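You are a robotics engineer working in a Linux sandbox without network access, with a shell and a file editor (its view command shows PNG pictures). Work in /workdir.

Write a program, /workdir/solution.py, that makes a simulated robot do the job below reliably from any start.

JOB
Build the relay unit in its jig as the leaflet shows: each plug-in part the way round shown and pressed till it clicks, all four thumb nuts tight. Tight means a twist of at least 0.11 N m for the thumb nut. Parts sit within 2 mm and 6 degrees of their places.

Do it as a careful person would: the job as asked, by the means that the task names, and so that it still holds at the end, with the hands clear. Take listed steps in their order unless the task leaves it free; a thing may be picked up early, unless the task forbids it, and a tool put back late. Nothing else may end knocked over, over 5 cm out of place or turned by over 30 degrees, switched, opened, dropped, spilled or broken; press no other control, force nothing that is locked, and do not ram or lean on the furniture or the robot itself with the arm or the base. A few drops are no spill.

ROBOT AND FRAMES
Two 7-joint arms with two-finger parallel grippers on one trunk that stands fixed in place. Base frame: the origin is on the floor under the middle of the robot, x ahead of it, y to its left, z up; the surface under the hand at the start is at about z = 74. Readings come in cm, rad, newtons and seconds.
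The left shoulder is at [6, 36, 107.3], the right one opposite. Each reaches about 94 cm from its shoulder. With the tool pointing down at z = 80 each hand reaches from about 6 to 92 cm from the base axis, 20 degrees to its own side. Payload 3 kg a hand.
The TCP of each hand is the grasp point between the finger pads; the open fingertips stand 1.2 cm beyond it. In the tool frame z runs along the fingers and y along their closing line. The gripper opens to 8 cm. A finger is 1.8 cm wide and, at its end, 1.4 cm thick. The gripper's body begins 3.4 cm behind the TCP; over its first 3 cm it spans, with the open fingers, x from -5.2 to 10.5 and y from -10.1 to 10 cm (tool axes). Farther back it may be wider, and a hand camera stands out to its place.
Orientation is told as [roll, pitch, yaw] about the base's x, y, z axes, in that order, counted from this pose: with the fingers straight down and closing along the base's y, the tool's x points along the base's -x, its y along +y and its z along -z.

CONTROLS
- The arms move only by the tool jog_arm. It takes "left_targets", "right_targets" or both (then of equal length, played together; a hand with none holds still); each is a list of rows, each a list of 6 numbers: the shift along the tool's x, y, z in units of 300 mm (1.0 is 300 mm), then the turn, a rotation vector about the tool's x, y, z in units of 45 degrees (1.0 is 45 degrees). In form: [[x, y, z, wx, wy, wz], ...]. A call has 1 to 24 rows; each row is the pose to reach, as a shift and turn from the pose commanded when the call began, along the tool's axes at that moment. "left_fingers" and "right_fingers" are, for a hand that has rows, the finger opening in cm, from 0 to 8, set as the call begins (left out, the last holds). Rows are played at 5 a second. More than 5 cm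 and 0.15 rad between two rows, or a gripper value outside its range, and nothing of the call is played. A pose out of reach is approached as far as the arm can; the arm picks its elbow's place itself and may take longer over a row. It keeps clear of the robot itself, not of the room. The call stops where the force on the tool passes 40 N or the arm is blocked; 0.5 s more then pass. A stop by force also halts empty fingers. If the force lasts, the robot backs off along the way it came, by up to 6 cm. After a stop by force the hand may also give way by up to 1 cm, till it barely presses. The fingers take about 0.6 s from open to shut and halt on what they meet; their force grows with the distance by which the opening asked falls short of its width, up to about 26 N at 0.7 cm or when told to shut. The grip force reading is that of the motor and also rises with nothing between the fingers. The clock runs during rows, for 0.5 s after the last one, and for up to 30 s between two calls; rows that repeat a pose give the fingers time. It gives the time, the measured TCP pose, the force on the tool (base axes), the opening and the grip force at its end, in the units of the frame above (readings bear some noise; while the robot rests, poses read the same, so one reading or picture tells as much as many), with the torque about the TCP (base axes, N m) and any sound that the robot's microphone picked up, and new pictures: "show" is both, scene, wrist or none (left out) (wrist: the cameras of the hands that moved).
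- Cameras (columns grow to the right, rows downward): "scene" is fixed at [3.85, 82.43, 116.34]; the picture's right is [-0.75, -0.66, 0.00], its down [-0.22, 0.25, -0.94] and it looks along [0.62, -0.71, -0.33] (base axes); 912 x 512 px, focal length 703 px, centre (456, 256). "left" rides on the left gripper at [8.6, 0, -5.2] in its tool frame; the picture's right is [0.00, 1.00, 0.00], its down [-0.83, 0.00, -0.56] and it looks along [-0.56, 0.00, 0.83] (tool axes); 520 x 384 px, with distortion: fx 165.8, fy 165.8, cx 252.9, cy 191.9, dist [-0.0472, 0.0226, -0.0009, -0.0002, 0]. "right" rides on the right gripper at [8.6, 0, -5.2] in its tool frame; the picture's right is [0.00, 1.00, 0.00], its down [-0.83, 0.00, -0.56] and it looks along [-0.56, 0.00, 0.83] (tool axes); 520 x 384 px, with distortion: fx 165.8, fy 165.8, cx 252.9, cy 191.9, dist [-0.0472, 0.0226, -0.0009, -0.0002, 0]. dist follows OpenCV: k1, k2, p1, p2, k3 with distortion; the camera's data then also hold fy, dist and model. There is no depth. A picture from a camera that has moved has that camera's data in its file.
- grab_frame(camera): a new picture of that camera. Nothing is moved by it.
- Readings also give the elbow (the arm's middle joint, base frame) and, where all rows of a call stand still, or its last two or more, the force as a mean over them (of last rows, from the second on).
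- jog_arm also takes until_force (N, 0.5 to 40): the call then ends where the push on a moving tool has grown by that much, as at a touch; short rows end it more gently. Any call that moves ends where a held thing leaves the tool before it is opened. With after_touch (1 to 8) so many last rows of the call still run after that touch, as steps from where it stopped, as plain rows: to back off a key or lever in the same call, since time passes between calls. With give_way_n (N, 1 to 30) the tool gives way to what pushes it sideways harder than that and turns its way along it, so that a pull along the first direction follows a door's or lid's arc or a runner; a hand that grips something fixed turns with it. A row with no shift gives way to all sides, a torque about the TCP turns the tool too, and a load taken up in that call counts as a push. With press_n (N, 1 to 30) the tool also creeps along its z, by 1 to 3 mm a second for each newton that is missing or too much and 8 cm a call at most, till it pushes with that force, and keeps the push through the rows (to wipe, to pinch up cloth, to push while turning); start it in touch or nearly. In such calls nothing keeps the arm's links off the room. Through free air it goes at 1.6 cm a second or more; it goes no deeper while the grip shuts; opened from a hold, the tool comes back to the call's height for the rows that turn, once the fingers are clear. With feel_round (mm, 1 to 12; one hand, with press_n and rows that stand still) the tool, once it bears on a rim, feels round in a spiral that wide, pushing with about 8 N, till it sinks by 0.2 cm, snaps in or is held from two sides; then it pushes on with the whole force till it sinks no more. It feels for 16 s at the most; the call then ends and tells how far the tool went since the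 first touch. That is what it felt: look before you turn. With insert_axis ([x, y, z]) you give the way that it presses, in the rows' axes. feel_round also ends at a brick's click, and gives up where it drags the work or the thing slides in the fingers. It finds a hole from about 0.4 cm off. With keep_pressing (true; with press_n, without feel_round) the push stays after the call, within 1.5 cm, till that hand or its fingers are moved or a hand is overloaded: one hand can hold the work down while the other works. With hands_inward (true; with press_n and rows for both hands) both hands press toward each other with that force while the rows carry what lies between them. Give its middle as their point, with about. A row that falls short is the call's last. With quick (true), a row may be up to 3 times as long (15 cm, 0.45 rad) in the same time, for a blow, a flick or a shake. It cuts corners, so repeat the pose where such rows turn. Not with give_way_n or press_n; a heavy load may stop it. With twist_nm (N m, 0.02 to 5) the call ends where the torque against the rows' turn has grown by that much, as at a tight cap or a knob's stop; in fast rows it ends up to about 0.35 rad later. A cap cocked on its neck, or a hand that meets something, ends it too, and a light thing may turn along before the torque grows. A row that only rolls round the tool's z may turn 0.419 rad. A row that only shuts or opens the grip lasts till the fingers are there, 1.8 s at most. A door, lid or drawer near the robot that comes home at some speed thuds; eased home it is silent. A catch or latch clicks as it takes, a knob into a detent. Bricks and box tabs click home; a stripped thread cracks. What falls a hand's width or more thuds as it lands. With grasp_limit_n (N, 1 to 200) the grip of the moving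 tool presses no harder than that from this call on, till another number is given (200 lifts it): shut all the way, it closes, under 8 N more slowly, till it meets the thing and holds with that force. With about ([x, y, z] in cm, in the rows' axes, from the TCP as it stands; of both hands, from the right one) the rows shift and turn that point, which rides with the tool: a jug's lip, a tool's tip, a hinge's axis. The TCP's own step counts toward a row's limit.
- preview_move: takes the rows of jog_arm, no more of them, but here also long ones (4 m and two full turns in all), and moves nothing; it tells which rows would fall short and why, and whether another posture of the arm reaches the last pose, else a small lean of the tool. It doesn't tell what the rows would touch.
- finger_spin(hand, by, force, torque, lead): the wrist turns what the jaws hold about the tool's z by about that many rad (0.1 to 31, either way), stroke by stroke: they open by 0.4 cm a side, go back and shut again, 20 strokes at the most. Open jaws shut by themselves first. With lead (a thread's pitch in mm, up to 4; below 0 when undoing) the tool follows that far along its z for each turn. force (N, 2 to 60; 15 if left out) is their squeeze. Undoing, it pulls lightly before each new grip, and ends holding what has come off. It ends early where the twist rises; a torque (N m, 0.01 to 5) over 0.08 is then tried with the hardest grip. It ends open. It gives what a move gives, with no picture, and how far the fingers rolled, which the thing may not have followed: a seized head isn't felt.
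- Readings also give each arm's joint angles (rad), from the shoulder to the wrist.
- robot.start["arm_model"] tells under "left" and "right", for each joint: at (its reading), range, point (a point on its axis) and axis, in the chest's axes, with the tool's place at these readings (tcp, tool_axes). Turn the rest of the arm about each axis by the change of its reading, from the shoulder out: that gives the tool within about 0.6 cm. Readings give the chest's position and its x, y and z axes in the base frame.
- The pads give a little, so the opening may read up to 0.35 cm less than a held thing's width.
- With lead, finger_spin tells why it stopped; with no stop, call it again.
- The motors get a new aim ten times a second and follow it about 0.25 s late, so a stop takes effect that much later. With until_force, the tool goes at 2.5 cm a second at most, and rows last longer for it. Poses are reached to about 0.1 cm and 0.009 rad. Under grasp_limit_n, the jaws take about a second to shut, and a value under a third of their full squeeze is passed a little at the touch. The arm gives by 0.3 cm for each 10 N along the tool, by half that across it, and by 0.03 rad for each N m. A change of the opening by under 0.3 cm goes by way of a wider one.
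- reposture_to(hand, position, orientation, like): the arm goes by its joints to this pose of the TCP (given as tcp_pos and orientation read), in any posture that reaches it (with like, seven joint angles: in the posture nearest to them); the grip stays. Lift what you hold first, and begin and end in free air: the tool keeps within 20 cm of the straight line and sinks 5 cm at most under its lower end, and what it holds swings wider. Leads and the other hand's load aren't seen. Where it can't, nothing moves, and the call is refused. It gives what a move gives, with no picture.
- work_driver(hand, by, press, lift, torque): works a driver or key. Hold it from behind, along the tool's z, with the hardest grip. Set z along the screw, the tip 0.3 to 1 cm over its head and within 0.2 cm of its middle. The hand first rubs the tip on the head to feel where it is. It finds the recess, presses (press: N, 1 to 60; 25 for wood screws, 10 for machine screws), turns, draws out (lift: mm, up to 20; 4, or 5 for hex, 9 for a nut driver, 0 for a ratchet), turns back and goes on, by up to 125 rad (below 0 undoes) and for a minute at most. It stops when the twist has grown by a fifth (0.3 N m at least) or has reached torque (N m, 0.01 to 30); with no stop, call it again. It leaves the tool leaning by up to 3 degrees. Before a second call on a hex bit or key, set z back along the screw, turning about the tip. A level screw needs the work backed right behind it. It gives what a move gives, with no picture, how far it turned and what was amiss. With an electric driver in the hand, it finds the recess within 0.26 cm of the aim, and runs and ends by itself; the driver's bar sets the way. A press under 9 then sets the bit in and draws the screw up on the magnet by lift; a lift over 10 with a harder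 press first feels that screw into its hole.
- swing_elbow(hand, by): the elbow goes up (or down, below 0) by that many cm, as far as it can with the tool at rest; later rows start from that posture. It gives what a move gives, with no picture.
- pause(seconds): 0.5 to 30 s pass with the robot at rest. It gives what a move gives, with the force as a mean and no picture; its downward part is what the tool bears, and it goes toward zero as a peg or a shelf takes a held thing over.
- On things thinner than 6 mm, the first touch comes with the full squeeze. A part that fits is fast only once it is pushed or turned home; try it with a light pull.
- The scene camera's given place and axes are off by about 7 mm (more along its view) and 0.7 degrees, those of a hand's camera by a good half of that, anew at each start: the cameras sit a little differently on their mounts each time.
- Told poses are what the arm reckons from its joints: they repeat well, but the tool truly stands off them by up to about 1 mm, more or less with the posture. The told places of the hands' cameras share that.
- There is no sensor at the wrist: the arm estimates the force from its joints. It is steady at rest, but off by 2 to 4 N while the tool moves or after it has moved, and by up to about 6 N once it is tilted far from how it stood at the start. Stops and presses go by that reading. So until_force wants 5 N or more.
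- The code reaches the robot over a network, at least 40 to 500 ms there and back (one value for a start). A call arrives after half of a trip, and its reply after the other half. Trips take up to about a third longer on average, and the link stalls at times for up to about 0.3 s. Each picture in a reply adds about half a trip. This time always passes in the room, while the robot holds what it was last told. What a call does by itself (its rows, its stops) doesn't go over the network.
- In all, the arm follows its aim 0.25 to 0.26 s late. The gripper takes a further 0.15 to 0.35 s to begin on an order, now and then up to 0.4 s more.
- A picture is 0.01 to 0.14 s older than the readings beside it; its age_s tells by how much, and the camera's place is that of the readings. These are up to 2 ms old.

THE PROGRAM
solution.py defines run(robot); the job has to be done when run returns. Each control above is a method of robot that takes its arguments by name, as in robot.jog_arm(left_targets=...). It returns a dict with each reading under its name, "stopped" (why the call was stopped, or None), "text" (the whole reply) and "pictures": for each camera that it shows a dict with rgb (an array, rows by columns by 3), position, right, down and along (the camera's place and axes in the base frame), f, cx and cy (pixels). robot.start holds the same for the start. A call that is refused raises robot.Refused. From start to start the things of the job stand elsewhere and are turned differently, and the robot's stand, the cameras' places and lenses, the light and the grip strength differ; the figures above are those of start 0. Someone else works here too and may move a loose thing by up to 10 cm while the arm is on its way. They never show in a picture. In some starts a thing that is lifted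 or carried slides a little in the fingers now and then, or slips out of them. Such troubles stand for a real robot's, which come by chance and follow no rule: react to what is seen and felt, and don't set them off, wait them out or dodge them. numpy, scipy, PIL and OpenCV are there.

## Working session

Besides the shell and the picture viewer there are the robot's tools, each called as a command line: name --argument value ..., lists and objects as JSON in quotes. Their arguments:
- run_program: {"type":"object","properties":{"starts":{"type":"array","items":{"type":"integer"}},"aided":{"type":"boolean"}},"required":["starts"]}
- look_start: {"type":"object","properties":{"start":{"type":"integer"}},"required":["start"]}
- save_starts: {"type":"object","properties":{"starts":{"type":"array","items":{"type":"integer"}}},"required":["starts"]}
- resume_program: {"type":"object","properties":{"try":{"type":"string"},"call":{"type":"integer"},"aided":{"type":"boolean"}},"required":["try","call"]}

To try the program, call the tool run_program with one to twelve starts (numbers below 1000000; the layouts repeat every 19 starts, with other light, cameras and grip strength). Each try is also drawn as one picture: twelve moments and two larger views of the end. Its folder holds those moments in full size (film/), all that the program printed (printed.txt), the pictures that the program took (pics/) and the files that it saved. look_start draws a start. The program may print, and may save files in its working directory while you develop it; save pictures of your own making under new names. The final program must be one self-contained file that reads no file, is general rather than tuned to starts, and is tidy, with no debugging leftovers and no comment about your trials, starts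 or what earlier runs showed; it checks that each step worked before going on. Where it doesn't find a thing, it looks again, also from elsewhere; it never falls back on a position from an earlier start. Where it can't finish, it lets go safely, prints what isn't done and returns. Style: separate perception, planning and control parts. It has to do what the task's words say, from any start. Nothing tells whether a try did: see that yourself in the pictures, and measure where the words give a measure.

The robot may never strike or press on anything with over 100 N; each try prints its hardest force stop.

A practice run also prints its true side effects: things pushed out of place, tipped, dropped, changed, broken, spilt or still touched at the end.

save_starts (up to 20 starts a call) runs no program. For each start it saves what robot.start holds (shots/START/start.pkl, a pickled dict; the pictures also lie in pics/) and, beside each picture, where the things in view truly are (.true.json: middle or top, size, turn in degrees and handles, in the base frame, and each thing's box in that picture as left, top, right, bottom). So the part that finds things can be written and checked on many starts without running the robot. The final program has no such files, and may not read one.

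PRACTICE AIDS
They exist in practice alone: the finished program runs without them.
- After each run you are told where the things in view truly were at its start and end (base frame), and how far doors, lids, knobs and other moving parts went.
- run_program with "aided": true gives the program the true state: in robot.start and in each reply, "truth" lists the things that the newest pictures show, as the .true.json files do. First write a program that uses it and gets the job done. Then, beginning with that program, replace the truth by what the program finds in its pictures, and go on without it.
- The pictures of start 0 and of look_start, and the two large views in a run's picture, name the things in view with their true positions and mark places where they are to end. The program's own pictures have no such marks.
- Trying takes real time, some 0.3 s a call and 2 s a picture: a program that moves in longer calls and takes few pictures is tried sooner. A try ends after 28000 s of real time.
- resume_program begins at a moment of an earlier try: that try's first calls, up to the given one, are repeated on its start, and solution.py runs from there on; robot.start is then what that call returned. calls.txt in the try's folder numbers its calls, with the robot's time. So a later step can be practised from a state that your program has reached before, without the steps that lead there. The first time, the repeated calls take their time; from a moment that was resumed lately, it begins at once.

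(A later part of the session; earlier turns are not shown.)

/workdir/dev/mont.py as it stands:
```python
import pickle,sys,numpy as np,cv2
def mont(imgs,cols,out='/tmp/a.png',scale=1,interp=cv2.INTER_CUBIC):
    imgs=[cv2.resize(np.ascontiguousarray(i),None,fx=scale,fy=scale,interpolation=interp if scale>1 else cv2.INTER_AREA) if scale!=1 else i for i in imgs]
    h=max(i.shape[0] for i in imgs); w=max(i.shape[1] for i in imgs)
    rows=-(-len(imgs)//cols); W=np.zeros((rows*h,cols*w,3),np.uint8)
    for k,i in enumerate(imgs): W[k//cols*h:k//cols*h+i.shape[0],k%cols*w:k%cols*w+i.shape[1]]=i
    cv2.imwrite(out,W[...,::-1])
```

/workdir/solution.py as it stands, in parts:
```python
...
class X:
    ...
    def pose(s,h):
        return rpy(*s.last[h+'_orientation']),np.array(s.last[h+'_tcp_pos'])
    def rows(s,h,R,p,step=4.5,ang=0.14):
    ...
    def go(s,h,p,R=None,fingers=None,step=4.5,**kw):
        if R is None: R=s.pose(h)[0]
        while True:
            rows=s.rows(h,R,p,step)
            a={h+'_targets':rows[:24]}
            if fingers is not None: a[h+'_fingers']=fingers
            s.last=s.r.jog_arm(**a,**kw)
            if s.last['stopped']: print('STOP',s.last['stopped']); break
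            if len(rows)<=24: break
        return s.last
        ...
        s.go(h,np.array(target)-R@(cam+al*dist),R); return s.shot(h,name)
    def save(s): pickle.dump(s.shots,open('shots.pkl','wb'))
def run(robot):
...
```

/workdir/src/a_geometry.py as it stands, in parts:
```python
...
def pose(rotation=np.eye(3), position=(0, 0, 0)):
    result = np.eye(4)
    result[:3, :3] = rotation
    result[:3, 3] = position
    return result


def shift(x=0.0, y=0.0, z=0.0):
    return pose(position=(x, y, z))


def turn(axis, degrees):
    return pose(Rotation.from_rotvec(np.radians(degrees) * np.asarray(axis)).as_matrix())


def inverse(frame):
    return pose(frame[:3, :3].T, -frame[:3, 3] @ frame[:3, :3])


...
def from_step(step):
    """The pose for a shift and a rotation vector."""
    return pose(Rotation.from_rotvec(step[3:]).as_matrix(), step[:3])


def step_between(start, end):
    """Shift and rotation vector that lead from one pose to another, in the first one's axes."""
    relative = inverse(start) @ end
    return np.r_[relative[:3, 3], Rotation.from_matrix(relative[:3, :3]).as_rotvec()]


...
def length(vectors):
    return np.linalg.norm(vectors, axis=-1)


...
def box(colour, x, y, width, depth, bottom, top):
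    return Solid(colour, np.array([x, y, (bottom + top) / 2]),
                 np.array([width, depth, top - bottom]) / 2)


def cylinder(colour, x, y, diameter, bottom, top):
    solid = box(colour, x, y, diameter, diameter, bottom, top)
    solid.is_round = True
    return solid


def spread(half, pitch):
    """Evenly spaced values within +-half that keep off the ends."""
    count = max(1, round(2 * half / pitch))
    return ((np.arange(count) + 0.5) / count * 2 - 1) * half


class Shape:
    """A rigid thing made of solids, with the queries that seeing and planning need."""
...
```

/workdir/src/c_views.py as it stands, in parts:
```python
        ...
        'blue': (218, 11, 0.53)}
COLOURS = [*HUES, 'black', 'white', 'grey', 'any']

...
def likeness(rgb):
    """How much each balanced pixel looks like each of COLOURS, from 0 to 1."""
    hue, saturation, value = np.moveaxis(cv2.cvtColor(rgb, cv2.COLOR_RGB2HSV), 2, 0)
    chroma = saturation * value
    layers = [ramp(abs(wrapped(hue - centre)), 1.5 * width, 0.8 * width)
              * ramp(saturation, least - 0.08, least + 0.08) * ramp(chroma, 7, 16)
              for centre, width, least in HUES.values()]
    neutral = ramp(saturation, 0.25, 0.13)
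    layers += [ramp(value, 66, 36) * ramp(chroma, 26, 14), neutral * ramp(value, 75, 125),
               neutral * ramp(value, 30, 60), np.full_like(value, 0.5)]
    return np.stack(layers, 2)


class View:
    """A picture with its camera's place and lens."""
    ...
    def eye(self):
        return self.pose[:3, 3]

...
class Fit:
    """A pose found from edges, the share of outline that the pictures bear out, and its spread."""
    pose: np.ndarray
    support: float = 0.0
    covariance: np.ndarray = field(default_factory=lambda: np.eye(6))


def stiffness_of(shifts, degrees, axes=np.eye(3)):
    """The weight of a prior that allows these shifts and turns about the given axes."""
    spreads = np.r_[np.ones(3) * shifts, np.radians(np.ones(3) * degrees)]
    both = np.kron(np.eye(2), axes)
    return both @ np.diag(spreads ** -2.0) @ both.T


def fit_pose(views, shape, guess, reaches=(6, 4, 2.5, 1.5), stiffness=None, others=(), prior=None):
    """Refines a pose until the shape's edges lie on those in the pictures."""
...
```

View /tmp/a.png

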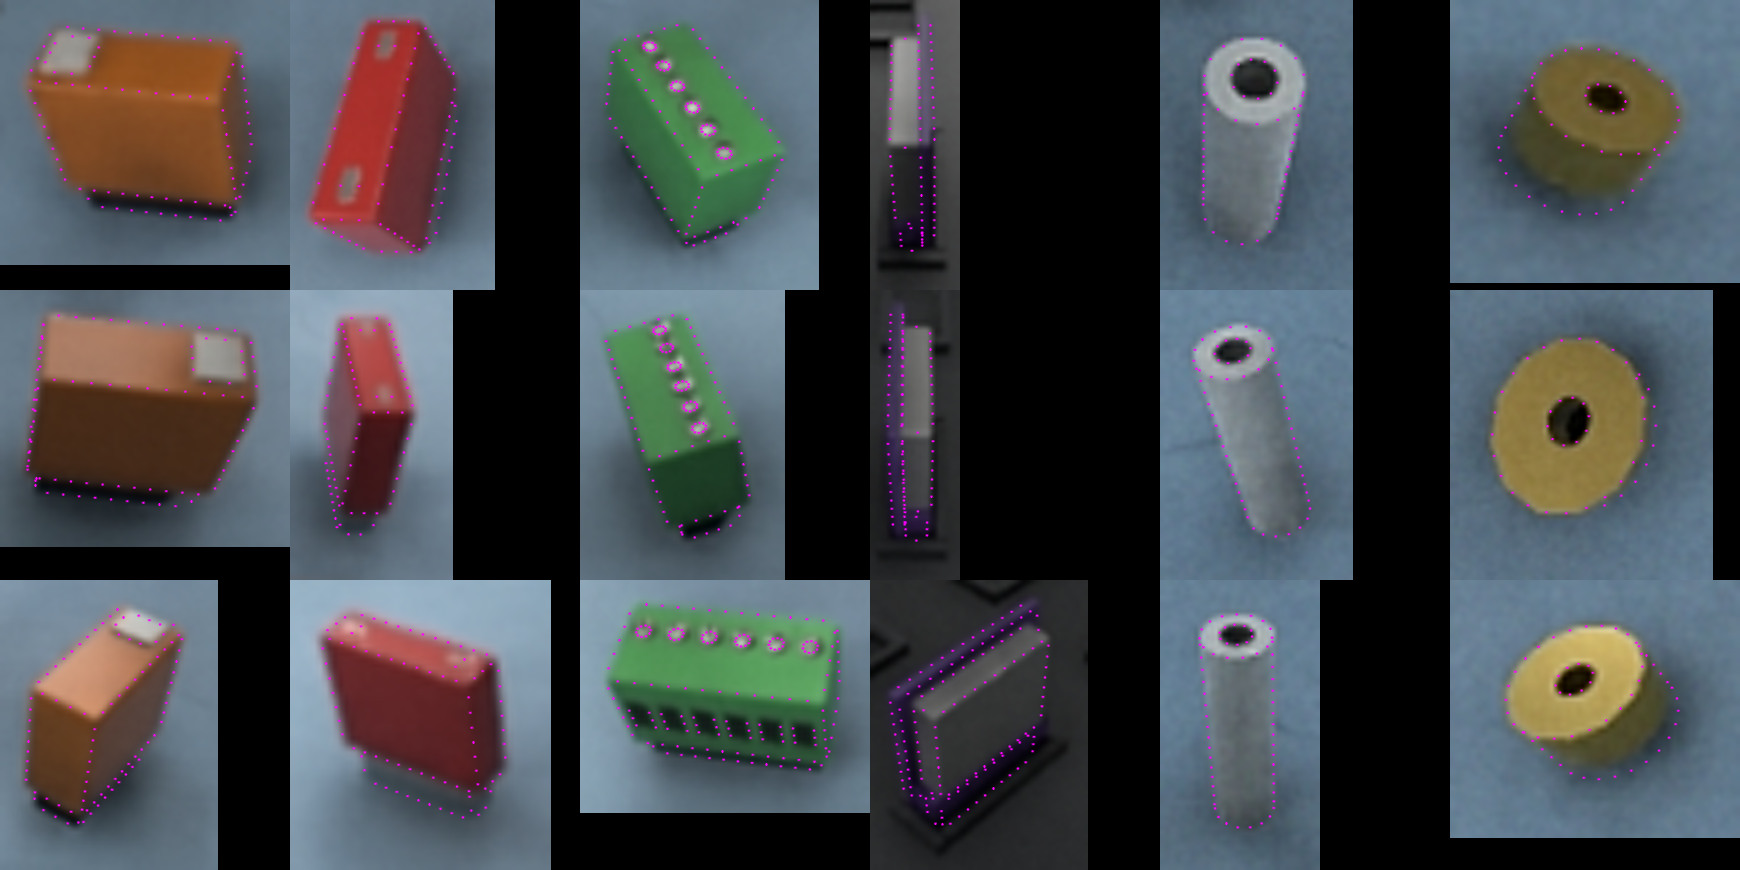

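```bash
cd /workdir && cat > src/b_catalogue.py <<'EOF'


# =============================================================================================
# Catalogue. Each thing's frame has the axes of the leaflet's view from above: x to the right,
# y to the back. The origin lies under a small part's foot, and on the top face of a plate.
# =============================================================================================

STUDS = [(-7.1, 4.6), (7.1, 4.6), (-7.8, -4.6), (7.8, -4.6)]
STUD_HEIGHT, COLLAR_HEIGHT, BASE_HEIGHT = 6.0, 0.8, 1.2
BOARD_THICKNESS, COVER_THICKNESS, SPACER_HEIGHT = 0.16, 0.3, 4.0
SIDES = (-1, 1)

JIG = Shape([
    box('black', 0, 0, 20.92, 14.92, -BASE_HEIGHT + 0.04, -0.45),
    box('white', 0, 0, 17.92, 11.93, -0.45, 0),
    *(cylinder('brass', x, y, 1.12, 0, COLLAR_HEIGHT) for x, y in STUDS),
    cylinder('brass', 0, 0, 1.0, 0, COLLAR_HEIGHT),
    *(cylinder('grey', x, y, 0.48, COLLAR_HEIGHT, STUD_HEIGHT) for x, y in STUDS),
    *(box('white', 8.26 * a, 6.53 * b, 3.44, 0.9, -0.45, 0.25) for a in SIDES for b in SIDES),
    *(box('white', 9.53 * a, 5.05 * b, 0.9, 2.06, -0.45, 0.25) for a in SIDES for b in SIDES),
], pitch=0.5)

BOARD = Shape([
    box('green', 0, 0, 17, 11, -BOARD_THICKNESS, 0),
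    box('blue', 0, -0.4, 2.36, 2.36, 0, 2.8),
    box('black', 0, -4.35, 1.18, 0.78, 0, 0.12),
    *(cylinder('brass', x, y, 0.98, 0, 0.01) for x, y in STUDS),
    *(cylinder('any', x, y, 0.55, 0, 0.02) for x, y in STUDS),
    *(box('black', x, 3.1, 1.44, 2.86, 0, 0.66) for x in (-4.5, -1.5, 1.5, 4.5)),
    *(box('green', x, -4.4, 3.24, 1.44, 0, 0.66) for x in (-3.2, 3.2)),
    box('yellow', -6.4, -0.8, 1.02, 2.84, 0, 1.05),
    box('red', -3.7, -0.8, 1.02, 2.84, 0, 1.05),
    box('purple', 3.6, -0.8, 1.08, 3.44, 0, 1.03),
    box('white', 6.6, -0.8, 1.65, 2.8, 0, 1.0),
], pitch=0.35)

COVER = Shape([
    box('any', 0, 0, 17.92, 11.92, -0.04, 0),
    box('black', 0, 0, 4.3, 1.12, 0, 1.78),
    box('yellow', 0, -4.75, 6.0, 1.36, 0, 0.02),
    *(cylinder('hole', x, y, 0.66, 0, 0.02) for x, y in STUDS),
], pitch=0.35)

RELAY = Shape([box('orange', 0, 0, 1.24, 2.85, 0.62, 2.97), box('black', 0, 0, 1.0, 2.4, 0, 0.62),
               box('white', 0, 0.95, 0.8, 0.68, 2.97, 3.02)])
RED_FUSE, YELLOW_FUSE = (Shape([
    box(colour, 0, 0, 0.84, 2.84, 0.66, 2.67), box('grey', 0, 0, 0.6, 2.4, 0, 0.66),
    *(box('grey', 0, side, 0.26, 0.4, 2.67, 2.7) for side in SIDES)]) for colour in ('red', 'yellow'))
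CARD = Shape([box('purple', -0.25, 0, 0.2, 3.35, 0.7, 3.45), box('purple', 0, 0, 0.6, 3.0, 0, 0.7),
              box('grey', 0.11, 0, 0.52, 2.8, 1.0, 3.2)])
CONVERTER = Shape([box('black', 0, 0, 1.54, 2.64, 0.62, 2.57), box('black', 0, 0, 1.2, 2.4, 0, 0.62),
                   cylinder('white', 0, 0.75, 0.7, 2.57, 2.62)])
PLUG = Shape([box('green', 0, 0, 3.14, 1.44, 0.63, 2.38), box('black', 0, 0, 2.82, 1.0, 0, 0.63),
              *(cylinder('grey', x, 0.2, 0.24, 2.38, 2.42) for x in spread(1.5, 0.5)),
              *(box('black', x, -0.72, 0.31, 0.03, 1.0, 1.8) for x in spread(1.5, 0.5))])
SPACER = Shape([cylinder('white', 0, 0, 1.19, 0, SPACER_HEIGHT),
                cylinder('black', 0, 0, 0.55, -0.01, SPACER_HEIGHT + 0.01)])
NUT = Shape([cylinder('brass', 0, 0, 1.96, 0.3, 1.28), cylinder('brass', 0, 0, 1.1, 0, 0.3),
             cylinder('black', 0, 0, 0.53, -0.01, 1.29)])
EOF
sed -i "s/COLOURS = \[\*HUES, 'black', 'white', 'grey', 'any'\]/COLOURS = [*HUES, 'black', 'white', 'grey', 'hole', 'any']/; s/neutral \* ramp(value, 30, 60), np.full_like(value, 0.5)\]/neutral * ramp(value, 30, 60), np.full_like(value, 0.5), np.full_like(value, 0.5)]/" src/c_views.py
cat > dev/x2.py <<'EOF'

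import pickle, time
LOG=open('log.txt','w')
def log(*a): print(*a,file=LOG,flush=True)
np.set_printoptions(precision=3,suppress=True,linewidth=170)
DOWN=pose(np.diag([-1.,1,-1]))
D=np.array([1,1,1,57.3,57.3,57.3])
MOUNTS={'left':from_step(np.array([-0.136,-0.145,0.385,-0.151,0.388,0.066])/D),'right':from_step(np.array([-0.007,0.28,0.059,-0.039,0.442,0.3])/D)}
def handshape(w): return Shape([box('any',0,0,6,20,-10,-3.4)]+[box('any',0,s*(w/2+.8),2.0,1.8,-1.2,1.3) for s in (-1,1)]+[box('any',0,s*(w/2+1.4),2.2,2.8,-4,0) for s in (-1,1)],2)
class H:
    shots=[]
    def __init__(s,robot,h): s.r=robot; s.h=h; s.last=robot.start if h+'_tcp_pos' in robot.start else robot.pause(seconds=.5)
    @property
    def T(s): return pose(Rotation.from_euler('xyz',s.last[s.h+'_orientation']).as_matrix(),s.last[s.h+'_tcp_pos'])@DOWN
    def rep(s,tag):
        l=s.last; h=s.h
        ex=[t for t in l['text'].split('\n') if not t.startswith(('left_','right_','chest','time_s')) and 'joints allow' not in t]
        log(tag,'t',l['time_s'],l[h+'_tcp_pos'],l[h+'_orientation'],'F',l[h+'_force'],'M',l[h+'_moment'],'w',l[h+'_gripper_width'],l[h+'_finger_force'],*ex)
    def rows(s,rows,fingers=None,**kw):
        a={s.h+'_targets':[list(map(float,np.r_[r[:3]/30,r[3:]/(np.pi/4)])) for r in np.array(rows,float)]}
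        if fingers is not None: a[s.h+'_fingers']=fingers
        s.last=s.r.jog_arm(**a,**kw); return s.last
    def go(s,T,step=4.5,hold=0,**kw):
        while True:
            d=step_between(s.T,T); n=int(max(1,np.ceil(length(d[:3])/step),np.ceil(length(d[3:])/.14)))
            rows=[d*k/n for k in range(1,n+1)]+[d]*hold
            s.rows(rows[:24],**kw)
            if s.last['stopped']: s.rep('STOP'); break
            if len(rows)<=24: break
    def fine(s,T,n=2,v=False):
        s.go(T,hold=2)
        for k in range(n):
            if v: log(' err',step_between(T,s.T)*D)
            s.go(T,hold=2)
        if v: log(' err',step_between(T,s.T)*D)
    def up(s,z,**kw): s.go(shift(z=z)@s.T,**kw)
    def grip(s,w,**kw): s.rows([[0]*6]*4,fingers=w,**kw)
    def view(s,name,cam=None):
        cam=cam or s.h; d=dict(s.r.grab_frame(camera=cam)['pictures'][cam]); d.update(name=name,cam=cam,T=s.T,w=s.last[s.h+'_gripper_width'])
        H.shots.append(d); pickle.dump(H.shots,open('shots.pkl','wb'))
        return View(d,cam,MOUNTS.get(cam,np.eye(4)),blockers=[(handshape(d['w']),s.T)])
EOF
cat > dev/mkx.sh <<'EOF'
#!/bin/bash
cd /workdir; cat src/a_geometry.py src/b_catalogue.py src/c_views.py dev/x2.py - > solution.py
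EOF
chmod +x dev/mkx.sh; dev/mkx.sh <<'EOF'
def run(robot):
    t0=time.time()
    L=H(robot,'left'); R=H(robot,'right')
    R.go(shift(40,-50,105)@DOWN); R.grip(0); R.view('closed'); R.grip(8); L.last=R.last
    B=shift(73.854,15.144,75.139)@turn(Z,-89.9); J=shift(60.376,-10.85,75.249)@turn(Z,-89.9)
    G=shift(0,-.4,2.5)@turn(Z,90)@DOWN
    L.grip(4); L.fine(shift(z=4)@B@G,3,True); v=L.view('pre'); f=fit_pose([v],BOARD,B); log('board',step_between(B,f.pose)*D,f.support); B=f.pose
    L.fine(B@G,2,True); L.grip(0); L.rep('gripped'); v=L.view('grip'); f=fit_pose([v],BOARD,B); log('board',step_between(B,f.pose)*D,f.support)
    L.up(9); L.rep('up')
    goal=J@shift(z=.96)
    L.fine(shift(z=6.2)@goal@G,1,True)
    for k in range(2):
        v=L.view('hover'); f=fit_pose([v],BOARD,L.T@inverse(G)); G2=inverse(f.pose)@L.T; log('inhand',step_between(G,G2)*D,f.support); G=G2
        j=fit_pose([v],JIG,J,others=[(BOARD,f.pose)]); log('jig',step_between(J,j.pose)*D,j.support)
        goal=j.pose@shift(z=.96); L.fine(shift(z=5.6)@goal@G,1,True)
    L.view('hover','scene'); L.rep('before')
    L.go(shift(z=-.3)@goal@G,step=.3,until_force=6); L.rep('down'); log(step_between(goal@G,L.T)*D)
    L.view('down'); L.grip(4); L.up(6); v=L.view('after'); f=fit_pose([v],BOARD,goal); log('placed',step_between(goal,f.pose)*D,f.support); B=f.pose
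    P=shift(36.423,22.514,73.95)@turn(Z,52.2); G=shift(z=3.0)@turn(Z,90)@DOWN
    L.go(shift(z=12)@P@G,fingers=3); L.go(shift(z=3)@P@G); L.fine(P@G,1,True); L.view('pre'); L.grip(0); L.rep('gripped'); L.view('grip'); L.up(12)
    goal=B@shift(-1.5,3.1,0)
    L.go(shift(z=9)@goal@G); L.fine(shift(z=1.2)@goal@G,1,True); v=L.view('hover'); L.view('hover','scene')
    f=fit_pose([v],RELAY,L.T@inverse(G)); b=fit_pose([v],BOARD,B,others=[(RELAY,f.pose)]); log('relay in board',step_between(b.pose,f.pose)*D,f.support,b.support,np.sqrt(np.diag(f.covariance))*D)
    L.rep('before')
    for k in range(16):
        L.rows([[0,0,.1,0,0,0]]*2); L.rep('step')
    L.view('in')
    for k in range(8):
        if L.last['left_force'][2]>28: break
        L.rows([[0,0,.1,0,0,0]]*2); L.rep('step')
    L.view('in'); L.grip(2.2); L.up(5); v=L.view('after')
    f=fit_pose([v],RELAY,goal); b=fit_pose([v],BOARD,B,others=[(RELAY,f.pose)]); log('relay in board',step_between(b.pose,f.pose)*D,f.support,b.support)
    log(time.time()-t0)
EOF
```

```text
(no output)
```

run_program --starts '[1]' --aided true

```text
start 1: the program ran to its end; ended at 91 s after 72 calls; force stops 0; side effects: none; picture: runs/006_start1/film.png
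truly, at the start (base frame, cm): main board middle [73.8, 15.0, 76.5], turned -90.0 degrees; long spacer middle [74.0, 0.9, 76.0], turned -76.0 degrees; long spacer middle [56.1, 2.4, 76.0], turned 71.0 degrees; long spacer middle [33.7, -25.4, 76.0], turned -97.0 degrees; long spacer middle [70.9, -19.2, 76.0], turned -19.0 degrees; guard cover middle [68.0, -41.4, 76.0], turned 90.0 degrees; plug-in relay middle [40.3, -8.8, 75.5], turned 138.0 degrees; plug-in relay middle [49.2, -5.2, 75.5], turned -10.0 degrees; plug-in relay middle [36.4, 22.4, 75.5], turned 52.0 degrees; plug-in relay middle [72.5, -8.6, 75.5], turned -124.0 degrees; red fuse middle [32.6, 17.3, 75.3], turned 150.0 degrees; yellow fuse middle [70.3, 26.9, 75.3], turned -80.0 degrees; logic card middle [55.8, 12.6, 76.2], turned -90.0 degrees; power converter middle [89.4, 6.9, 75.3], turned -38.0 degrees; terminal plug middle [40.6, 18.3, 75.2], turned 82.0 degrees; terminal plug middle [63.2, 30.6, 75.2], turned -13.0 degrees
truly, at the end (base frame, cm): main board middle [73.8, 14.8, 76.5], turned -90.0 degrees; long spacer middle [74.0, 0.9, 76.0], turned -76.0 degrees; long spacer middle [56.1, 2.4, 76.0], turned 71.0 degrees; long spacer middle [33.7, -25.4, 76.0], turned -97.0 degrees; long spacer middle [70.9, -19.2, 76.0], turned -19.0 degrees; guard cover middle [68.0, -41.4, 76.0], turned 90.0 degrees; plug-in relay middle [40.3, -8.8, 75.5], turned 138.0 degrees; plug-in relay middle [49.2, -5.2, 75.5], turned -10.0 degrees; plug-in relay middle [63.9, -9.5, 76.7], turned -91.0 degrees; plug-in relay middle [72.5, -8.6, 75.5], turned -124.0 degrees; red fuse middle [32.6, 17.3, 75.3], turned 150.0 degrees; yellow fuse middle [70.3, 26.9, 75.3], turned -80.0 degrees; logic card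 middle [55.8, 12.6, 76.2], turned -90.0 degrees; power converter middle [89.4, 6.9, 75.3], turned -38.0 degrees; terminal plug middle [40.6, 18.3, 75.2], turned 82.0 degrees; terminal plug middle [63.2, 30.6, 75.2], turned -13.0 degrees
```

```bash
cd /workdir; cat $(ls -d runs/* | tail -1)/log.txt
```

```text
 err [ 0.064 -0.013 -0.001  0.     0.    -0.015]
 err [-0.036 -0.033 -0.021  0.     0.    -0.015]
 err [-0.036 -0.033 -0.021  0.     0.    -0.015]
 err [-0.016  0.077  0.009  0.     0.    -0.015]
board [-0.018 -0.012  0.035  0.118  0.088  0.067] 0.8340324599769794
 err [ 0.047  0.014 -0.016  0.088  0.118  0.053]
 err [ 0.047  0.014 -0.036  0.088  0.118  0.053]
 err [-0.012 -0.067  0.114 -0.198 -0.168  0.052]
gripped t 21.8 [73.46, 15.09, 77.57] [0.004, -0.007, 0.002] F [-0.8, -0.6, 4.0] M [0.22, 0.2, 0.09] w 2.38 37.9
board [ 0.053  0.027  0.02  -0.035 -0.001  0.09 ] 0.8329312366860308
up t 23.5 [73.49, 15.1, 86.56] [0.005, -0.007, 0.002] F [0.3, -1.2, 0.3] M [-0.03, -0.08, 0.05] w 0.0 29.4
STOP t 24.4 [73.46, 14.93, 86.57] [0.004, -0.005, 0.001] F [-0.8, -2.3, 1.7] M [0.2, -0.07, -0.01] w 0.0 29.1 stopped in row 1 (left hand): the held thing left the tool; the commanded pose is now the measured one
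 err [-13.529  25.757  -1.661  -0.229  -0.287   0.042]
 err [-0.034  0.081  0.049  0.114 -0.229 -0.129]
inhand [-0.035  0.025  0.175  1.397 -0.308  1.609] 0.18783189058460575
jig [ 0.021  0.005 -0.015 -0.113  0.112  0.053] 0.7724839375339113
 err [ 0.014  0.071 -0.062 -0.196  0.208 -0.138]
 err [ 0.042 -0.027  0.04  -0.079 -0.297  0.331]
inhand [-0.004 -0.002 -0.075 -0.019 -0.37   0.002] 0.1719992122659628
jig [ 0.016  0.011 -0.03  -0.03   0.032  0.046] 0.8696222550060739
 err [-0.092  0.046 -0.01   0.375  0.261 -0.141]
 err [ 0.056 -0.047  0.021 -0.141  0.147 -0.137]
before t 32.7 [59.97, -10.89, 84.16] [-0.021, -0.009, -0.023] F [-0.2, -0.9, 1.5] M [0.01, -0.17, 0.04] w 0.0 29.3
down t 37.7 [60.07, -10.83, 78.31] [-0.021, -0.012, -0.028] F [-1.6, -1.6, 0.9] M [0.11, -0.14, 0.15] w 0.0 29.4
[-0.04   0.021  0.27  -0.138 -0.018  0.153]
placed [0.207 0.047 0.187 3.338 1.141 1.231] 0.24516644784662905
 err [-0.027 -0.063  0.    -0.114  0.115 -0.18 ]
 err [0.028 0.009 0.01  0.229 0.    0.106]
gripped t 52.1 [36.44, 22.5, 76.95] [-0.004, 0.0, 2.48] F [0.2, -1.0, 2.6] M [0.02, -0.04, 0.24] w 1.2 37.9
 err [ 0.043  0.045  0.069  0.223 -0.061  0.024]
 err [-0.061  0.024 -0.006 -0.35  -0.233  0.02 ]
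relay in board [-1.522  3.202  1.589  4.531  1.43   0.421] 0.8702743167267692 0.2363345265694848 [0.046 0.068 0.059 0.976 0.763 1.057]
before t 60.8 [63.38, -9.54, 80.78] [0.026, -0.062, 0.023] F [0.2, -0.9, 1.2] M [0.07, -0.04, 0.02] w 1.2 38.1
step t 62.4 [63.38, -9.53, 80.69] [0.024, -0.063, 0.022] F [0.2, -1.0, 1.8] M [0.0, -0.07, 0.06] w 1.2 37.7
step t 63.5 [63.37, -9.55, 80.59] [0.024, -0.063, 0.022] F [0.1, -0.9, 2.2] M [0.03, -0.06, 0.12] w 1.2 37.7
step t 64.7 [63.38, -9.52, 80.47] [0.024, -0.063, 0.022] F [0.0, -0.8, 2.2] M [0.01, -0.11, 0.15] w 1.2 37.6
step t 65.7 [63.38, -9.54, 80.39] [0.024, -0.063, 0.022] F [0.0, -0.1, 1.9] M [-0.07, -0.13, 0.11] w 1.2 37.7
step t 66.8 [63.38, -9.55, 80.26] [0.024, -0.063, 0.022] F [0.1, 0.8, 2.3] M [-0.18, -0.15, 0.08] w 1.2 37.7
step t 67.9 [63.38, -9.52, 80.16] [0.024, -0.063, 0.022] F [0.2, 1.3, 2.5] M [-0.31, -0.12, 0.06] w 1.2 38.3
step t 69.0 [63.39, -9.54, 80.07] [0.024, -0.063, 0.022] F [-0.2, 1.0, 1.7] M [-0.3, -0.17, 0.07] w 1.2 37.2
step t 70.1 [63.38, -9.55, 79.97] [0.024, -0.063, 0.022] F [-0.3, 1.1, 2.0] M [-0.29, -0.13, 0.08] w 1.2 37.9
step t 71.2 [63.38, -9.54, 79.86] [0.024, -0.063, 0.022] F [0.0, 1.1, 1.6] M [-0.27, -0.16, 0.06] w 1.2 37.9
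step t 72.2 [63.38, -9.54, 79.88] [0.024, -0.063, 0.022] F [-0.1, 0.9, 1.4] M [-0.26, -0.18, 0.06] w 1.2 37.6
step t 73.3 [63.38, -9.54, 79.72] [0.024, -0.063, 0.022] F [0.0, 0.6, 1.6] M [-0.16, -0.11, 0.06] w 1.2 38.5
step t 74.4 [63.37, -9.55, 79.59] [0.024, -0.063, 0.022] F [0.1, 0.3, 1.7] M [-0.12, -0.16, 0.1] w 1.2 37.9
step t 75.5 [63.37, -9.55, 79.5] [0.024, -0.063, 0.022] F [0.0, -0.4, 1.6] M [-0.08, -0.19, 0.06] w 1.2 38.0
step t 76.6 [63.37, -9.54, 79.41] [0.024, -0.063, 0.022] F [-0.2, -0.6, 1.9] M [-0.07, -0.22, 0.09] w 1.2 38.2
step t 77.7 [63.48, -9.57, 79.27] [0.024, -0.063, 0.022] F [-0.7, -0.7, 1.5] M [-0.03, -0.32, 0.05] w 1.2 38.3
step t 78.8 [63.47, -9.58, 79.17] [0.024, -0.063, 0.022] F [-0.4, -0.6, 1.4] M [-0.05, -0.31, 0.04] w 1.2 38.4
step t 80.1 [63.48, -9.56, 79.08] [0.024, -0.063, 0.022] F [0.5, -0.3, 1.3] M [-0.09, -0.16, 0.05] w 1.2 37.8
step t 81.2 [63.48, -9.58, 78.98] [0.024, -0.063, 0.022] F [0.8, -0.3, 1.1] M [-0.08, -0.17, 0.1] w 1.2 38.1
step t 82.2 [63.47, -9.57, 78.88] [0.024, -0.063, 0.022] F [1.0, -0.3, 0.7] M [-0.07, -0.09, 0.1] w 1.2 37.7
step t 83.4 [63.48, -9.53, 78.83] [0.024, -0.063, 0.022] F [0.9, -0.4, 0.8] M [-0.04, -0.05, 0.09] w 1.2 38.2
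step t 84.5 [63.48, -9.53, 78.74] [0.024, -0.063, 0.022] F [0.6, -0.4, 1.6] M [-0.02, -0.02, 0.08] w 1.2 38.0
step t 85.5 [63.49, -9.54, 78.61] [0.024, -0.063, 0.022] F [0.9, -0.6, 2.3] M [0.02, -0.01, 0.07] w 1.2 37.7
step t 86.6 [63.47, -9.53, 78.5] [0.024, -0.063, 0.022] F [0.5, -1.2, 1.9] M [0.08, -0.08, 0.05] w 1.2 37.8
step t 87.7 [63.49, -9.54, 78.41] [0.024, -0.063, 0.022] F [1.1, -1.8, 1.9] M [0.14, 0.01, 0.08] w 1.2 37.8
relay in board [-1.57   3.397 -1.153 -0.56  -2.677 -1.359] 0.944451341464319 0.20274375956484528
60.9897243976593
```

```bash
cd /workdir && cat > /tmp/t.py <<'EOF'
import sys; sys.path.insert(0,'/workdir/dev')
from lib import *
S=pickle.load(open('runs/006_start1/shots.pkl','rb')); print([s['name'] for s in S])
mont([S[i]['rgb'][190:330,183:323][::-1,::-1] for i in (0,2,8,9)],4,scale=3.3)
EOF
python3 /tmp/t.py
```

```text
['closed', 'pre', 'grip', 'hover', 'hover', 'hover', 'down', 'after', 'pre', 'grip', 'hover', 'hover', 'in', 'in', 'after']
```

View /tmp/a.png

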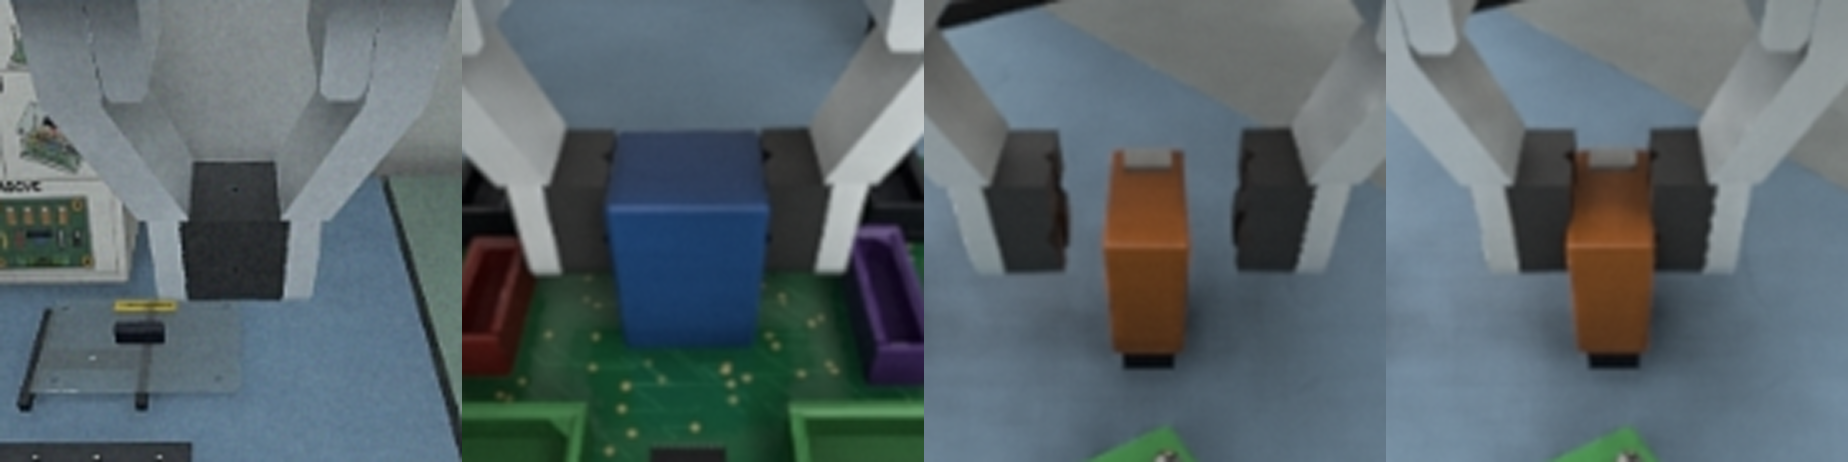

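```bash
cd /workdir && cat >> dev/x2.py <<'EOF'
def pick(L,shape,P,G,w,lift=9,refit=True):
    for k in range(4):
        L.go(shift(z=max(4,min(12,L.T[2,3]-(P@G)[2,3])))@P@G,fingers=w); L.go(shift(z=3)@P@G,hold=2)
        if refit or k:
            v=L.view('pre'); f=fit_pose([v],shape,P,(8,6,4,2.5,1.5),stiffness_of([1,1,.01],[.3,.3,20])); log('found',step_between(P,f.pose)*D,f.support); P=f.pose
        L.go(P@G,hold=2); L.grip(0); L.rep('gripped'); L.up(lift,step=1.5); L.rep('up')
        if L.last[L.h+'_gripper_width']>.3: return
EOF
dev/mkx.sh <<'EOF'
def run(robot):
    t0=time.time()
    L=H(robot,'left'); R=H(robot,'right')
    R.go(shift(40,-50,105)@DOWN); L.last=R.last
    B=shift(73.854,15.144,75.139)@turn(Z,-89.9); J=shift(60.376,-10.85,75.249)@turn(Z,-89.9)
    G=shift(0,-.4,2.5)@turn(Z,90)@DOWN
    pick(L,BOARD,B,G,4)
    goal=J@shift(z=.96)
    L.go(shift(z=6.2)@goal@G,hold=2)
    for k in range(2):
        v=L.view('hover'); f=fit_pose([v],BOARD,L.T@inverse(G)); G2=inverse(f.pose)@L.T; log('inhand',step_between(G,G2)*D,f.support); G=G2
        j=fit_pose([v],JIG,J,others=[(BOARD,f.pose)]); log('jig',step_between(J,j.pose)*D,j.support,'rel',step_between(j.pose,f.pose)*D)
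        if k==0: goal=j.pose@shift(z=.96); L.go(shift(z=5.4)@goal@G,hold=2)
    L.view('hover','scene'); L.rep('before')
    L.rows([[0,0,.3*k,0,0,0] for k in range(1,20)],until_force=6); L.rep('down'); log(step_between(goal@G,L.T)*D)
    L.view('down'); L.grip(4); L.up(6); v=L.view('after'); f=fit_pose([v],BOARD,goal); log('placed',step_between(goal,f.pose)*D,f.support); B=f.pose; log('B',step_between(np.eye(4),B)*D)
    P=shift(36.423,22.514,74)@turn(Z,52.2); G=shift(z=3.0)@turn(Z,90)@DOWN
    L.up(5); pick(L,RELAY,P,G,3,12)
    goal=B@shift(-1.5,3.1,0)
    L.go(shift(z=9)@goal@G); L.go(shift(z=1.0)@goal@G,hold=2); v=L.view('hover'); L.view('hover','scene')
    f=fit_pose([v],RELAY,L.T@inverse(G)); b=fit_pose([v],BOARD,B,others=[(RELAY,f.pose)]); log('relay in board',step_between(b.pose,f.pose)*D,f.support,b.support,np.sqrt(np.diag(f.covariance))*D,step_between(B,L.T@inverse(G))*D)
    L.rep('before')
    for k in range(26):
        if L.last['left_force'][2]>28: break
        L.rows([[0,0,.1,0,0,0]]*2); L.rep('step')
    L.view('in'); L.grip(2.2); L.up(5); v=L.view('after')
    f=fit_pose([v],RELAY,goal); b=fit_pose([v],BOARD,B,others=[(RELAY,f.pose)]); log('relay in board',step_between(b.pose,f.pose)*D,f.support,b.support)
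    log(time.time()-t0)
EOF
cat > dev/last.sh <<'EOF'
#!/bin/bash
cd /workdir; cat $(ls -d runs/* | tail -1)/log.txt
EOF
chmod +x dev/last.sh
```

```text
(no output)
```

run_program --starts '[1]' --aided true

```text
start 1: the program ran to its end; ended at 73 s after 53 calls; force stops 0; side effects: none; picture: runs/007_start1/film.png
truly, at the start (base frame, cm): main board middle [73.8, 15.0, 76.5], turned -90.0 degrees; long spacer middle [74.0, 0.9, 76.0], turned -76.0 degrees; long spacer middle [56.1, 2.4, 76.0], turned 71.0 degrees; long spacer middle [33.7, -25.4, 76.0], turned -97.0 degrees; long spacer middle [70.9, -19.2, 76.0], turned -19.0 degrees; guard cover middle [68.0, -41.4, 76.0], turned 90.0 degrees; plug-in relay middle [40.3, -8.8, 75.5], turned 138.0 degrees; plug-in relay middle [49.2, -5.2, 75.5], turned -10.0 degrees; plug-in relay middle [36.4, 22.4, 75.5], turned 52.0 degrees; plug-in relay middle [72.5, -8.6, 75.5], turned -124.0 degrees; red fuse middle [32.6, 17.3, 75.3], turned 150.0 degrees; yellow fuse middle [70.3, 26.9, 75.3], turned -80.0 degrees; logic card middle [55.8, 12.6, 76.2], turned -90.0 degrees; power converter middle [89.4, 6.9, 75.3], turned -38.0 degrees; terminal plug middle [40.6, 18.3, 75.2], turned 82.0 degrees; terminal plug middle [63.2, 30.6, 75.2], turned -13.0 degrees
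truly, at the end (base frame, cm): main board middle [60.4, -11.1, 77.5], turned -90.0 degrees; long spacer middle [74.0, 0.9, 76.0], turned -76.0 degrees; long spacer middle [56.1, 2.4, 76.0], turned 71.0 degrees; long spacer middle [33.7, -25.4, 76.0], turned -97.0 degrees; long spacer middle [70.9, -19.2, 76.0], turned -19.0 degrees; guard cover middle [68.0, -41.4, 76.0], turned 90.0 degrees; plug-in relay middle [40.3, -8.8, 75.5], turned 138.0 degrees; plug-in relay middle [49.2, -5.2, 75.5], turned -10.0 degrees; plug-in relay middle [63.5, -9.6, 78.0], turned -90.0 degrees; plug-in relay middle [72.5, -8.6, 75.5], turned -124.0 degrees; red fuse middle [32.6, 17.3, 75.3], turned 150.0 degrees; yellow fuse middle [70.3, 26.9, 75.3], turned -80.0 degrees; logic card middle [55.8, 12.6, 76.2], turned -90.0 degrees; power converter middle [89.4, 6.9, 75.3], turned -38.0 degrees; terminal plug middle [40.6, 18.3, 75.2], turned 82.0 degrees; terminal plug middle [63.2, 30.6, 75.2], turned -13.0 degrees
```

```bash
cd /workdir && dev/last.sh | sed 's/ M \[[^]]*\]//'
```

```text
found [-0.008  0.006  0.002  0.032  0.068  0.107] 0.8173709130005187
gripped t 10.1 [73.4, 15.17, 77.7] [0.0, -0.003, 0.002] F [0.1, -1.0, 2.3] w 2.38 37.8
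up t 11.9 [73.47, 15.18, 86.63] [0.0, -0.002, 0.002] F [0.8, -0.9, -0.1] w 2.38 37.8
inhand [ 0.077 -0.033 -0.01   0.068 -0.228  0.121] 0.8400097502024884
jig [ 0.029  0.001 -0.028 -0.239  0.249  0.061] 0.8447972734666468 rel [-0.077  0.008  7.248  0.183 -0.182 -0.04 ]
inhand [-0.011 -0.028 -0.011  0.004  0.049  0.   ] 0.8253813613793677
jig [ 0.002  0.011 -0.019 -0.077  0.043  0.026] 0.8766080826690008 rel [ 0.013  0.008  6.355 -0.446  0.144 -0.004]
before t 16.1 [59.96, -10.94, 84.11] [0.002, 0.006, 0.0] F [-0.8, -1.8, -1.3] w 2.38 38.1
down t 21.5 [59.91, -10.91, 78.74] [0.002, 0.006, 0.002] F [0.2, -2.6, -0.6] w 2.38 38.1 stopped in row 19 (left hand): the force on the tool changed by as much as was asked; the commanded pose now lies on the row's line, as far along as the tool got
[ 0.015  0.047 -0.036  0.064  0.284 -0.074]
placed [-0.011  0.025 -0.058  0.171 -0.066  0.082] 0.8055520735984224
B [ 60.406 -10.871  76.123   0.092   0.197 -89.763]
found [-0.005 -0.029  0.001 -0.005  0.016  0.074] 0.9893679039293986
gripped t 36.4 [36.42, 22.49, 77.0] [-0.005, -0.005, 2.48] F [-1.1, -0.3, 0.8] w 1.2 37.8
up t 38.9 [36.44, 22.57, 89.02] [-0.004, 0.0, 2.484] F [-0.9, -1.1, 0.6] w 1.2 37.9
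relay in board [-1.432  3.067  1.006  1.077  0.164 -0.025] 0.8252403191874339 0.727717584952542 [0.058 0.102 0.058 0.968 1.024 1.071] [-1.395  3.085  1.006  0.182 -0.299 -0.071]
before t 44.7 [63.48, -9.46, 80.13] [-0.002, -0.002, 0.003] F [-0.7, 0.2, 1.6] w 1.2 37.7
step t 46.5 [63.45, -9.48, 80.01] [-0.002, 0.0, 0.003] F [-0.4, 0.8, 1.9] w 1.2 38.4
step t 47.6 [63.49, -9.48, 79.92] [-0.002, 0.0, 0.003] F [-0.3, 1.3, 1.5] w 1.2 37.8
step t 48.7 [63.5, -9.47, 79.9] [-0.002, -0.002, 0.003] F [-0.3, 1.9, 3.8] w 1.2 38.3
step t 49.7 [63.46, -9.46, 79.63] [-0.002, 0.0, 0.003] F [-0.3, 1.2, 1.5] w 1.2 37.4
step t 50.9 [63.47, -9.46, 79.58] [-0.002, -0.002, 0.003] F [-0.6, 0.9, 1.8] w 1.2 38.0
step t 51.9 [63.49, -9.45, 79.56] [-0.002, -0.002, 0.003] F [-0.4, 1.2, 3.7] w 1.2 37.8
step t 53.0 [63.45, -9.45, 79.47] [-0.003, -0.004, 0.003] F [-1.3, 1.8, 4.6] w 1.2 38.1 heard: snap
step t 54.1 [63.45, -9.46, 79.47] [-0.003, -0.004, 0.003] F [-1.3, 1.6, 4.7] w 1.2 38.0
step t 55.2 [63.46, -9.46, 79.47] [-0.003, -0.004, 0.003] F [-1.7, 1.9, 6.3] w 1.2 37.9
step t 56.2 [63.46, -9.46, 79.47] [-0.002, -0.004, 0.003] F [-3.2, 3.1, 10.7] w 1.2 37.6
step t 57.4 [63.49, -9.49, 79.47] [-0.003, -0.004, 0.003] F [-3.3, 2.7, 11.6] w 1.2 38.2
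step t 58.4 [63.52, -9.49, 79.48] [-0.003, -0.004, 0.003] F [-3.8, 3.1, 13.5] w 1.2 37.6
step t 59.5 [63.52, -9.49, 79.48] [-0.003, -0.004, 0.003] F [-3.7, 3.0, 13.4] w 1.2 38.4
step t 60.6 [63.53, -9.5, 79.47] [-0.003, -0.004, 0.003] F [-4.8, 4.1, 15.3] w 1.2 37.9
step t 61.7 [63.55, -9.51, 79.47] [-0.003, -0.004, 0.002] F [-5.6, 4.6, 17.2] w 1.2 37.8
step t 62.8 [63.55, -9.51, 79.47] [-0.003, -0.004, 0.003] F [-3.3, 3.7, 18.3] w 1.2 38.2
step t 63.9 [63.56, -9.52, 79.47] [-0.003, -0.004, 0.003] F [-4.0, 4.4, 20.3] w 1.2 37.8
step t 65.0 [63.56, -9.52, 79.47] [-0.003, -0.004, 0.003] F [-4.8, 5.0, 22.2] w 1.2 38.6
step t 66.0 [63.56, -9.52, 79.47] [-0.003, -0.004, 0.003] F [-5.4, 5.8, 23.9] w 1.2 38.3
step t 67.1 [63.56, -9.52, 79.47] [-0.003, -0.004, 0.003] F [-6.0, 4.9, 25.7] w 1.2 37.9
step t 68.3 [63.57, -9.52, 79.47] [-0.003, -0.004, 0.003] F [-7.2, 7.3, 28.1] w 1.2 37.4
relay in board [-1.681  3.07   0.425  2.516  3.873  1.444] 0.8217683059006008 0.82272464026401
53.00429391860962
```

```bash
cd /workdir && dev/mkx.sh <<'EOF'
def run(robot):
    t0=time.time()
    L=H(robot,'left'); R=H(robot,'right')
    L.go(shift(63.5,-11,83)@turn(Z,-90)@turn(Y,-20)@DOWN,fingers=8,hold=2); L.view('relay')
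    L.up(8); L.go(shift(40,45,105)@DOWN); R.last=L.last
    J=shift(60.418,-11.025,75.207)@turn(Z,-90.18); B=J@shift(z=.96)
    for k,(p,off) in enumerate((((74,.9),0),((70.9,-19.2),.1),((56.1,2.4),.2),((33.75,-25.4),0))):
        G=shift(z=4.15)@turn(Z,90)@DOWN; P=shift(*p,74)@turn(Z,-90)
        pick(R,SPACER,P,G,3,10)
        goal=B@shift(*STUDS[k])@shift(off)
        R.go(shift(z=8)@goal@G); R.go(shift(z=5.4)@goal@G,hold=2); R.view('sp'); log('err',step_between(goal@G,R.T)*D)
        R.rows([[0,0,.25*k,0,0,0] for k in range(1,24)],until_force=5); R.rep('down'); log(step_between(goal@G,R.T)*D)
        if step_between(goal@G,R.T)[2]<-1:
            R.rows([[0]*6]*3,press_n=5,feel_round=4); R.rep('feel'); log(step_between(goal@G,R.T)*D)
        R.grip(3); R.up(8)
    G=shift(z=1.6)@DOWN; P=shift(68.096,-41.457,75.27)@turn(Z,90.1)
    pick(R,COVER,P,G,3,10)
    goal=B@shift(z=4.3); R.go(shift(52,-30,88)@turn(Z,0)@DOWN); R.go(shift(z=5)@goal@G);R.go(shift(z=1.6)@goal@G,hold=2)
    for k in range(2):
        v=R.view('hover'); f=fit_pose([v],COVER,R.T@inverse(G)); G2=inverse(f.pose)@R.T; log('inhand',step_between(G,G2)*D,f.support); G=G2
        j=fit_pose([v],BOARD,B); log('board',step_between(B,j.pose)*D,j.support,'rel',step_between(j.pose,f.pose)*D)
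        if k==0: R.go(shift(z=1.3)@goal@G,hold=2)
    R.rows([[0,0,.1*k,0,0,0] for k in range(1,18)],until_force=6); R.rep('down'); log(step_between(goal@G,R.T)*D)
    R.grip(3); R.up(8)
    G=shift(z=1.55)@turn(Z,90)@DOWN; P=shift(46.4,-19.8,74)@turn(Z,-90)
    pick(R,NUT,P,G,3.5,10); R.view('nut'); R.view('nut','scene')
    goal=B@shift(*STUDS[3],4.3); R.go(shift(z=4)@goal@G); R.go(shift(z=1.1)@goal@G,hold=2); R.view('nut'); log(step_between(goal@G,R.T)*D)
    R.rows([[0,0,.1*k,0,0,0] for k in range(1,14)],until_force=5); R.rep('down'); log(step_between(goal@G,R.T)*D); R.view('nut')
    for k in range(5):
        t1=time.time()
        R.last=robot.finger_spin(hand='right',by=12.5,force=15,torque=.15,lead=.8); R.rep('spin'); log(step_between(goal@G,R.T)*D,time.time()-t1); R.view('nut')
        if 'twist' in R.last['text']: break
    log({k:v for k,v in R.last.items() if not k.startswith(('left','right','text','truth'))})
    log(time.time()-t0)
EOF
```

```text
(no output)
```

resume_program --try "007_start1" --call 53

```text
start 1: the program ran to its end; ended at 390 s after 90 calls; force stops 0; side effects: none; picture: runs/008_start1/film.png
truly, at the start (base frame, cm): main board middle [73.8, 15.0, 76.5], turned -90.0 degrees; long spacer middle [74.0, 0.9, 76.0], turned -76.0 degrees; long spacer middle [56.1, 2.4, 76.0], turned 71.0 degrees; long spacer middle [33.7, -25.4, 76.0], turned -97.0 degrees; long spacer middle [70.9, -19.2, 76.0], turned -19.0 degrees; guard cover middle [68.0, -41.4, 76.0], turned 90.0 degrees; plug-in relay middle [40.3, -8.8, 75.5], turned 138.0 degrees; plug-in relay middle [49.2, -5.2, 75.5], turned -10.0 degrees; plug-in relay middle [36.4, 22.4, 75.5], turned 52.0 degrees; plug-in relay middle [72.5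, -8.6, 75.5], turned -124.0 degrees; red fuse middle [32.6, 17.3, 75.3], turned 150.0 degrees; yellow fuse middle [70.3, 26.9, 75.3], turned -80.0 degrees; logic card middle [55.8, 12.6, 76.2], turned -90.0 degrees; power converter middle [89.4, 6.9, 75.3], turned -38.0 degrees; terminal plug middle [40.6, 18.3, 75.2], turned 82.0 degrees; terminal plug middle [63.2, 30.6, 75.2], turned -13.0 degrees
truly, at the end (base frame, cm): main board middle [60.3, -11.1, 77.5], turned -90.0 degrees; long spacer middle [64.9, -3.9, 78.2], turned -74.0 degrees; long spacer middle [55.7, -3.3, 78.2], turned 70.0 degrees; long spacer middle [55.6, -18.8, 78.2], turned -97.0 degrees; long spacer middle [64.9, -18.2, 78.2], turned -20.0 degrees; guard cover middle [60.3, -11.0, 81.2], turned -90.0 degrees; plug-in relay middle [40.3, -8.8, 75.5], turned 138.0 degrees; plug-in relay middle [49.2, -5.2, 75.5], turned -10.0 degrees; plug-in relay middle [63.4, -9.6, 78.0], turned -90.0 degrees; plug-in relay middle [72.5, -8.6, 75.5], turned -124.0 degrees; red fuse middle [32.6, 17.3, 75.3], turned 150.0 degrees; logic card middle [55.8, 12.6, 76.2], turned -90.0 degrees; terminal plug middle [40.6, 18.3, 75.2], turned 82.0 degrees; terminal plug middle [63.2, 30.6, 75.2], turned -13.0 degrees; thumb nut middle [68.1, -25.8, 74.6], turned -55.0 degrees; thumb nut middle [55.7, -18.8, 81.1], turned 161.0 degrees
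```

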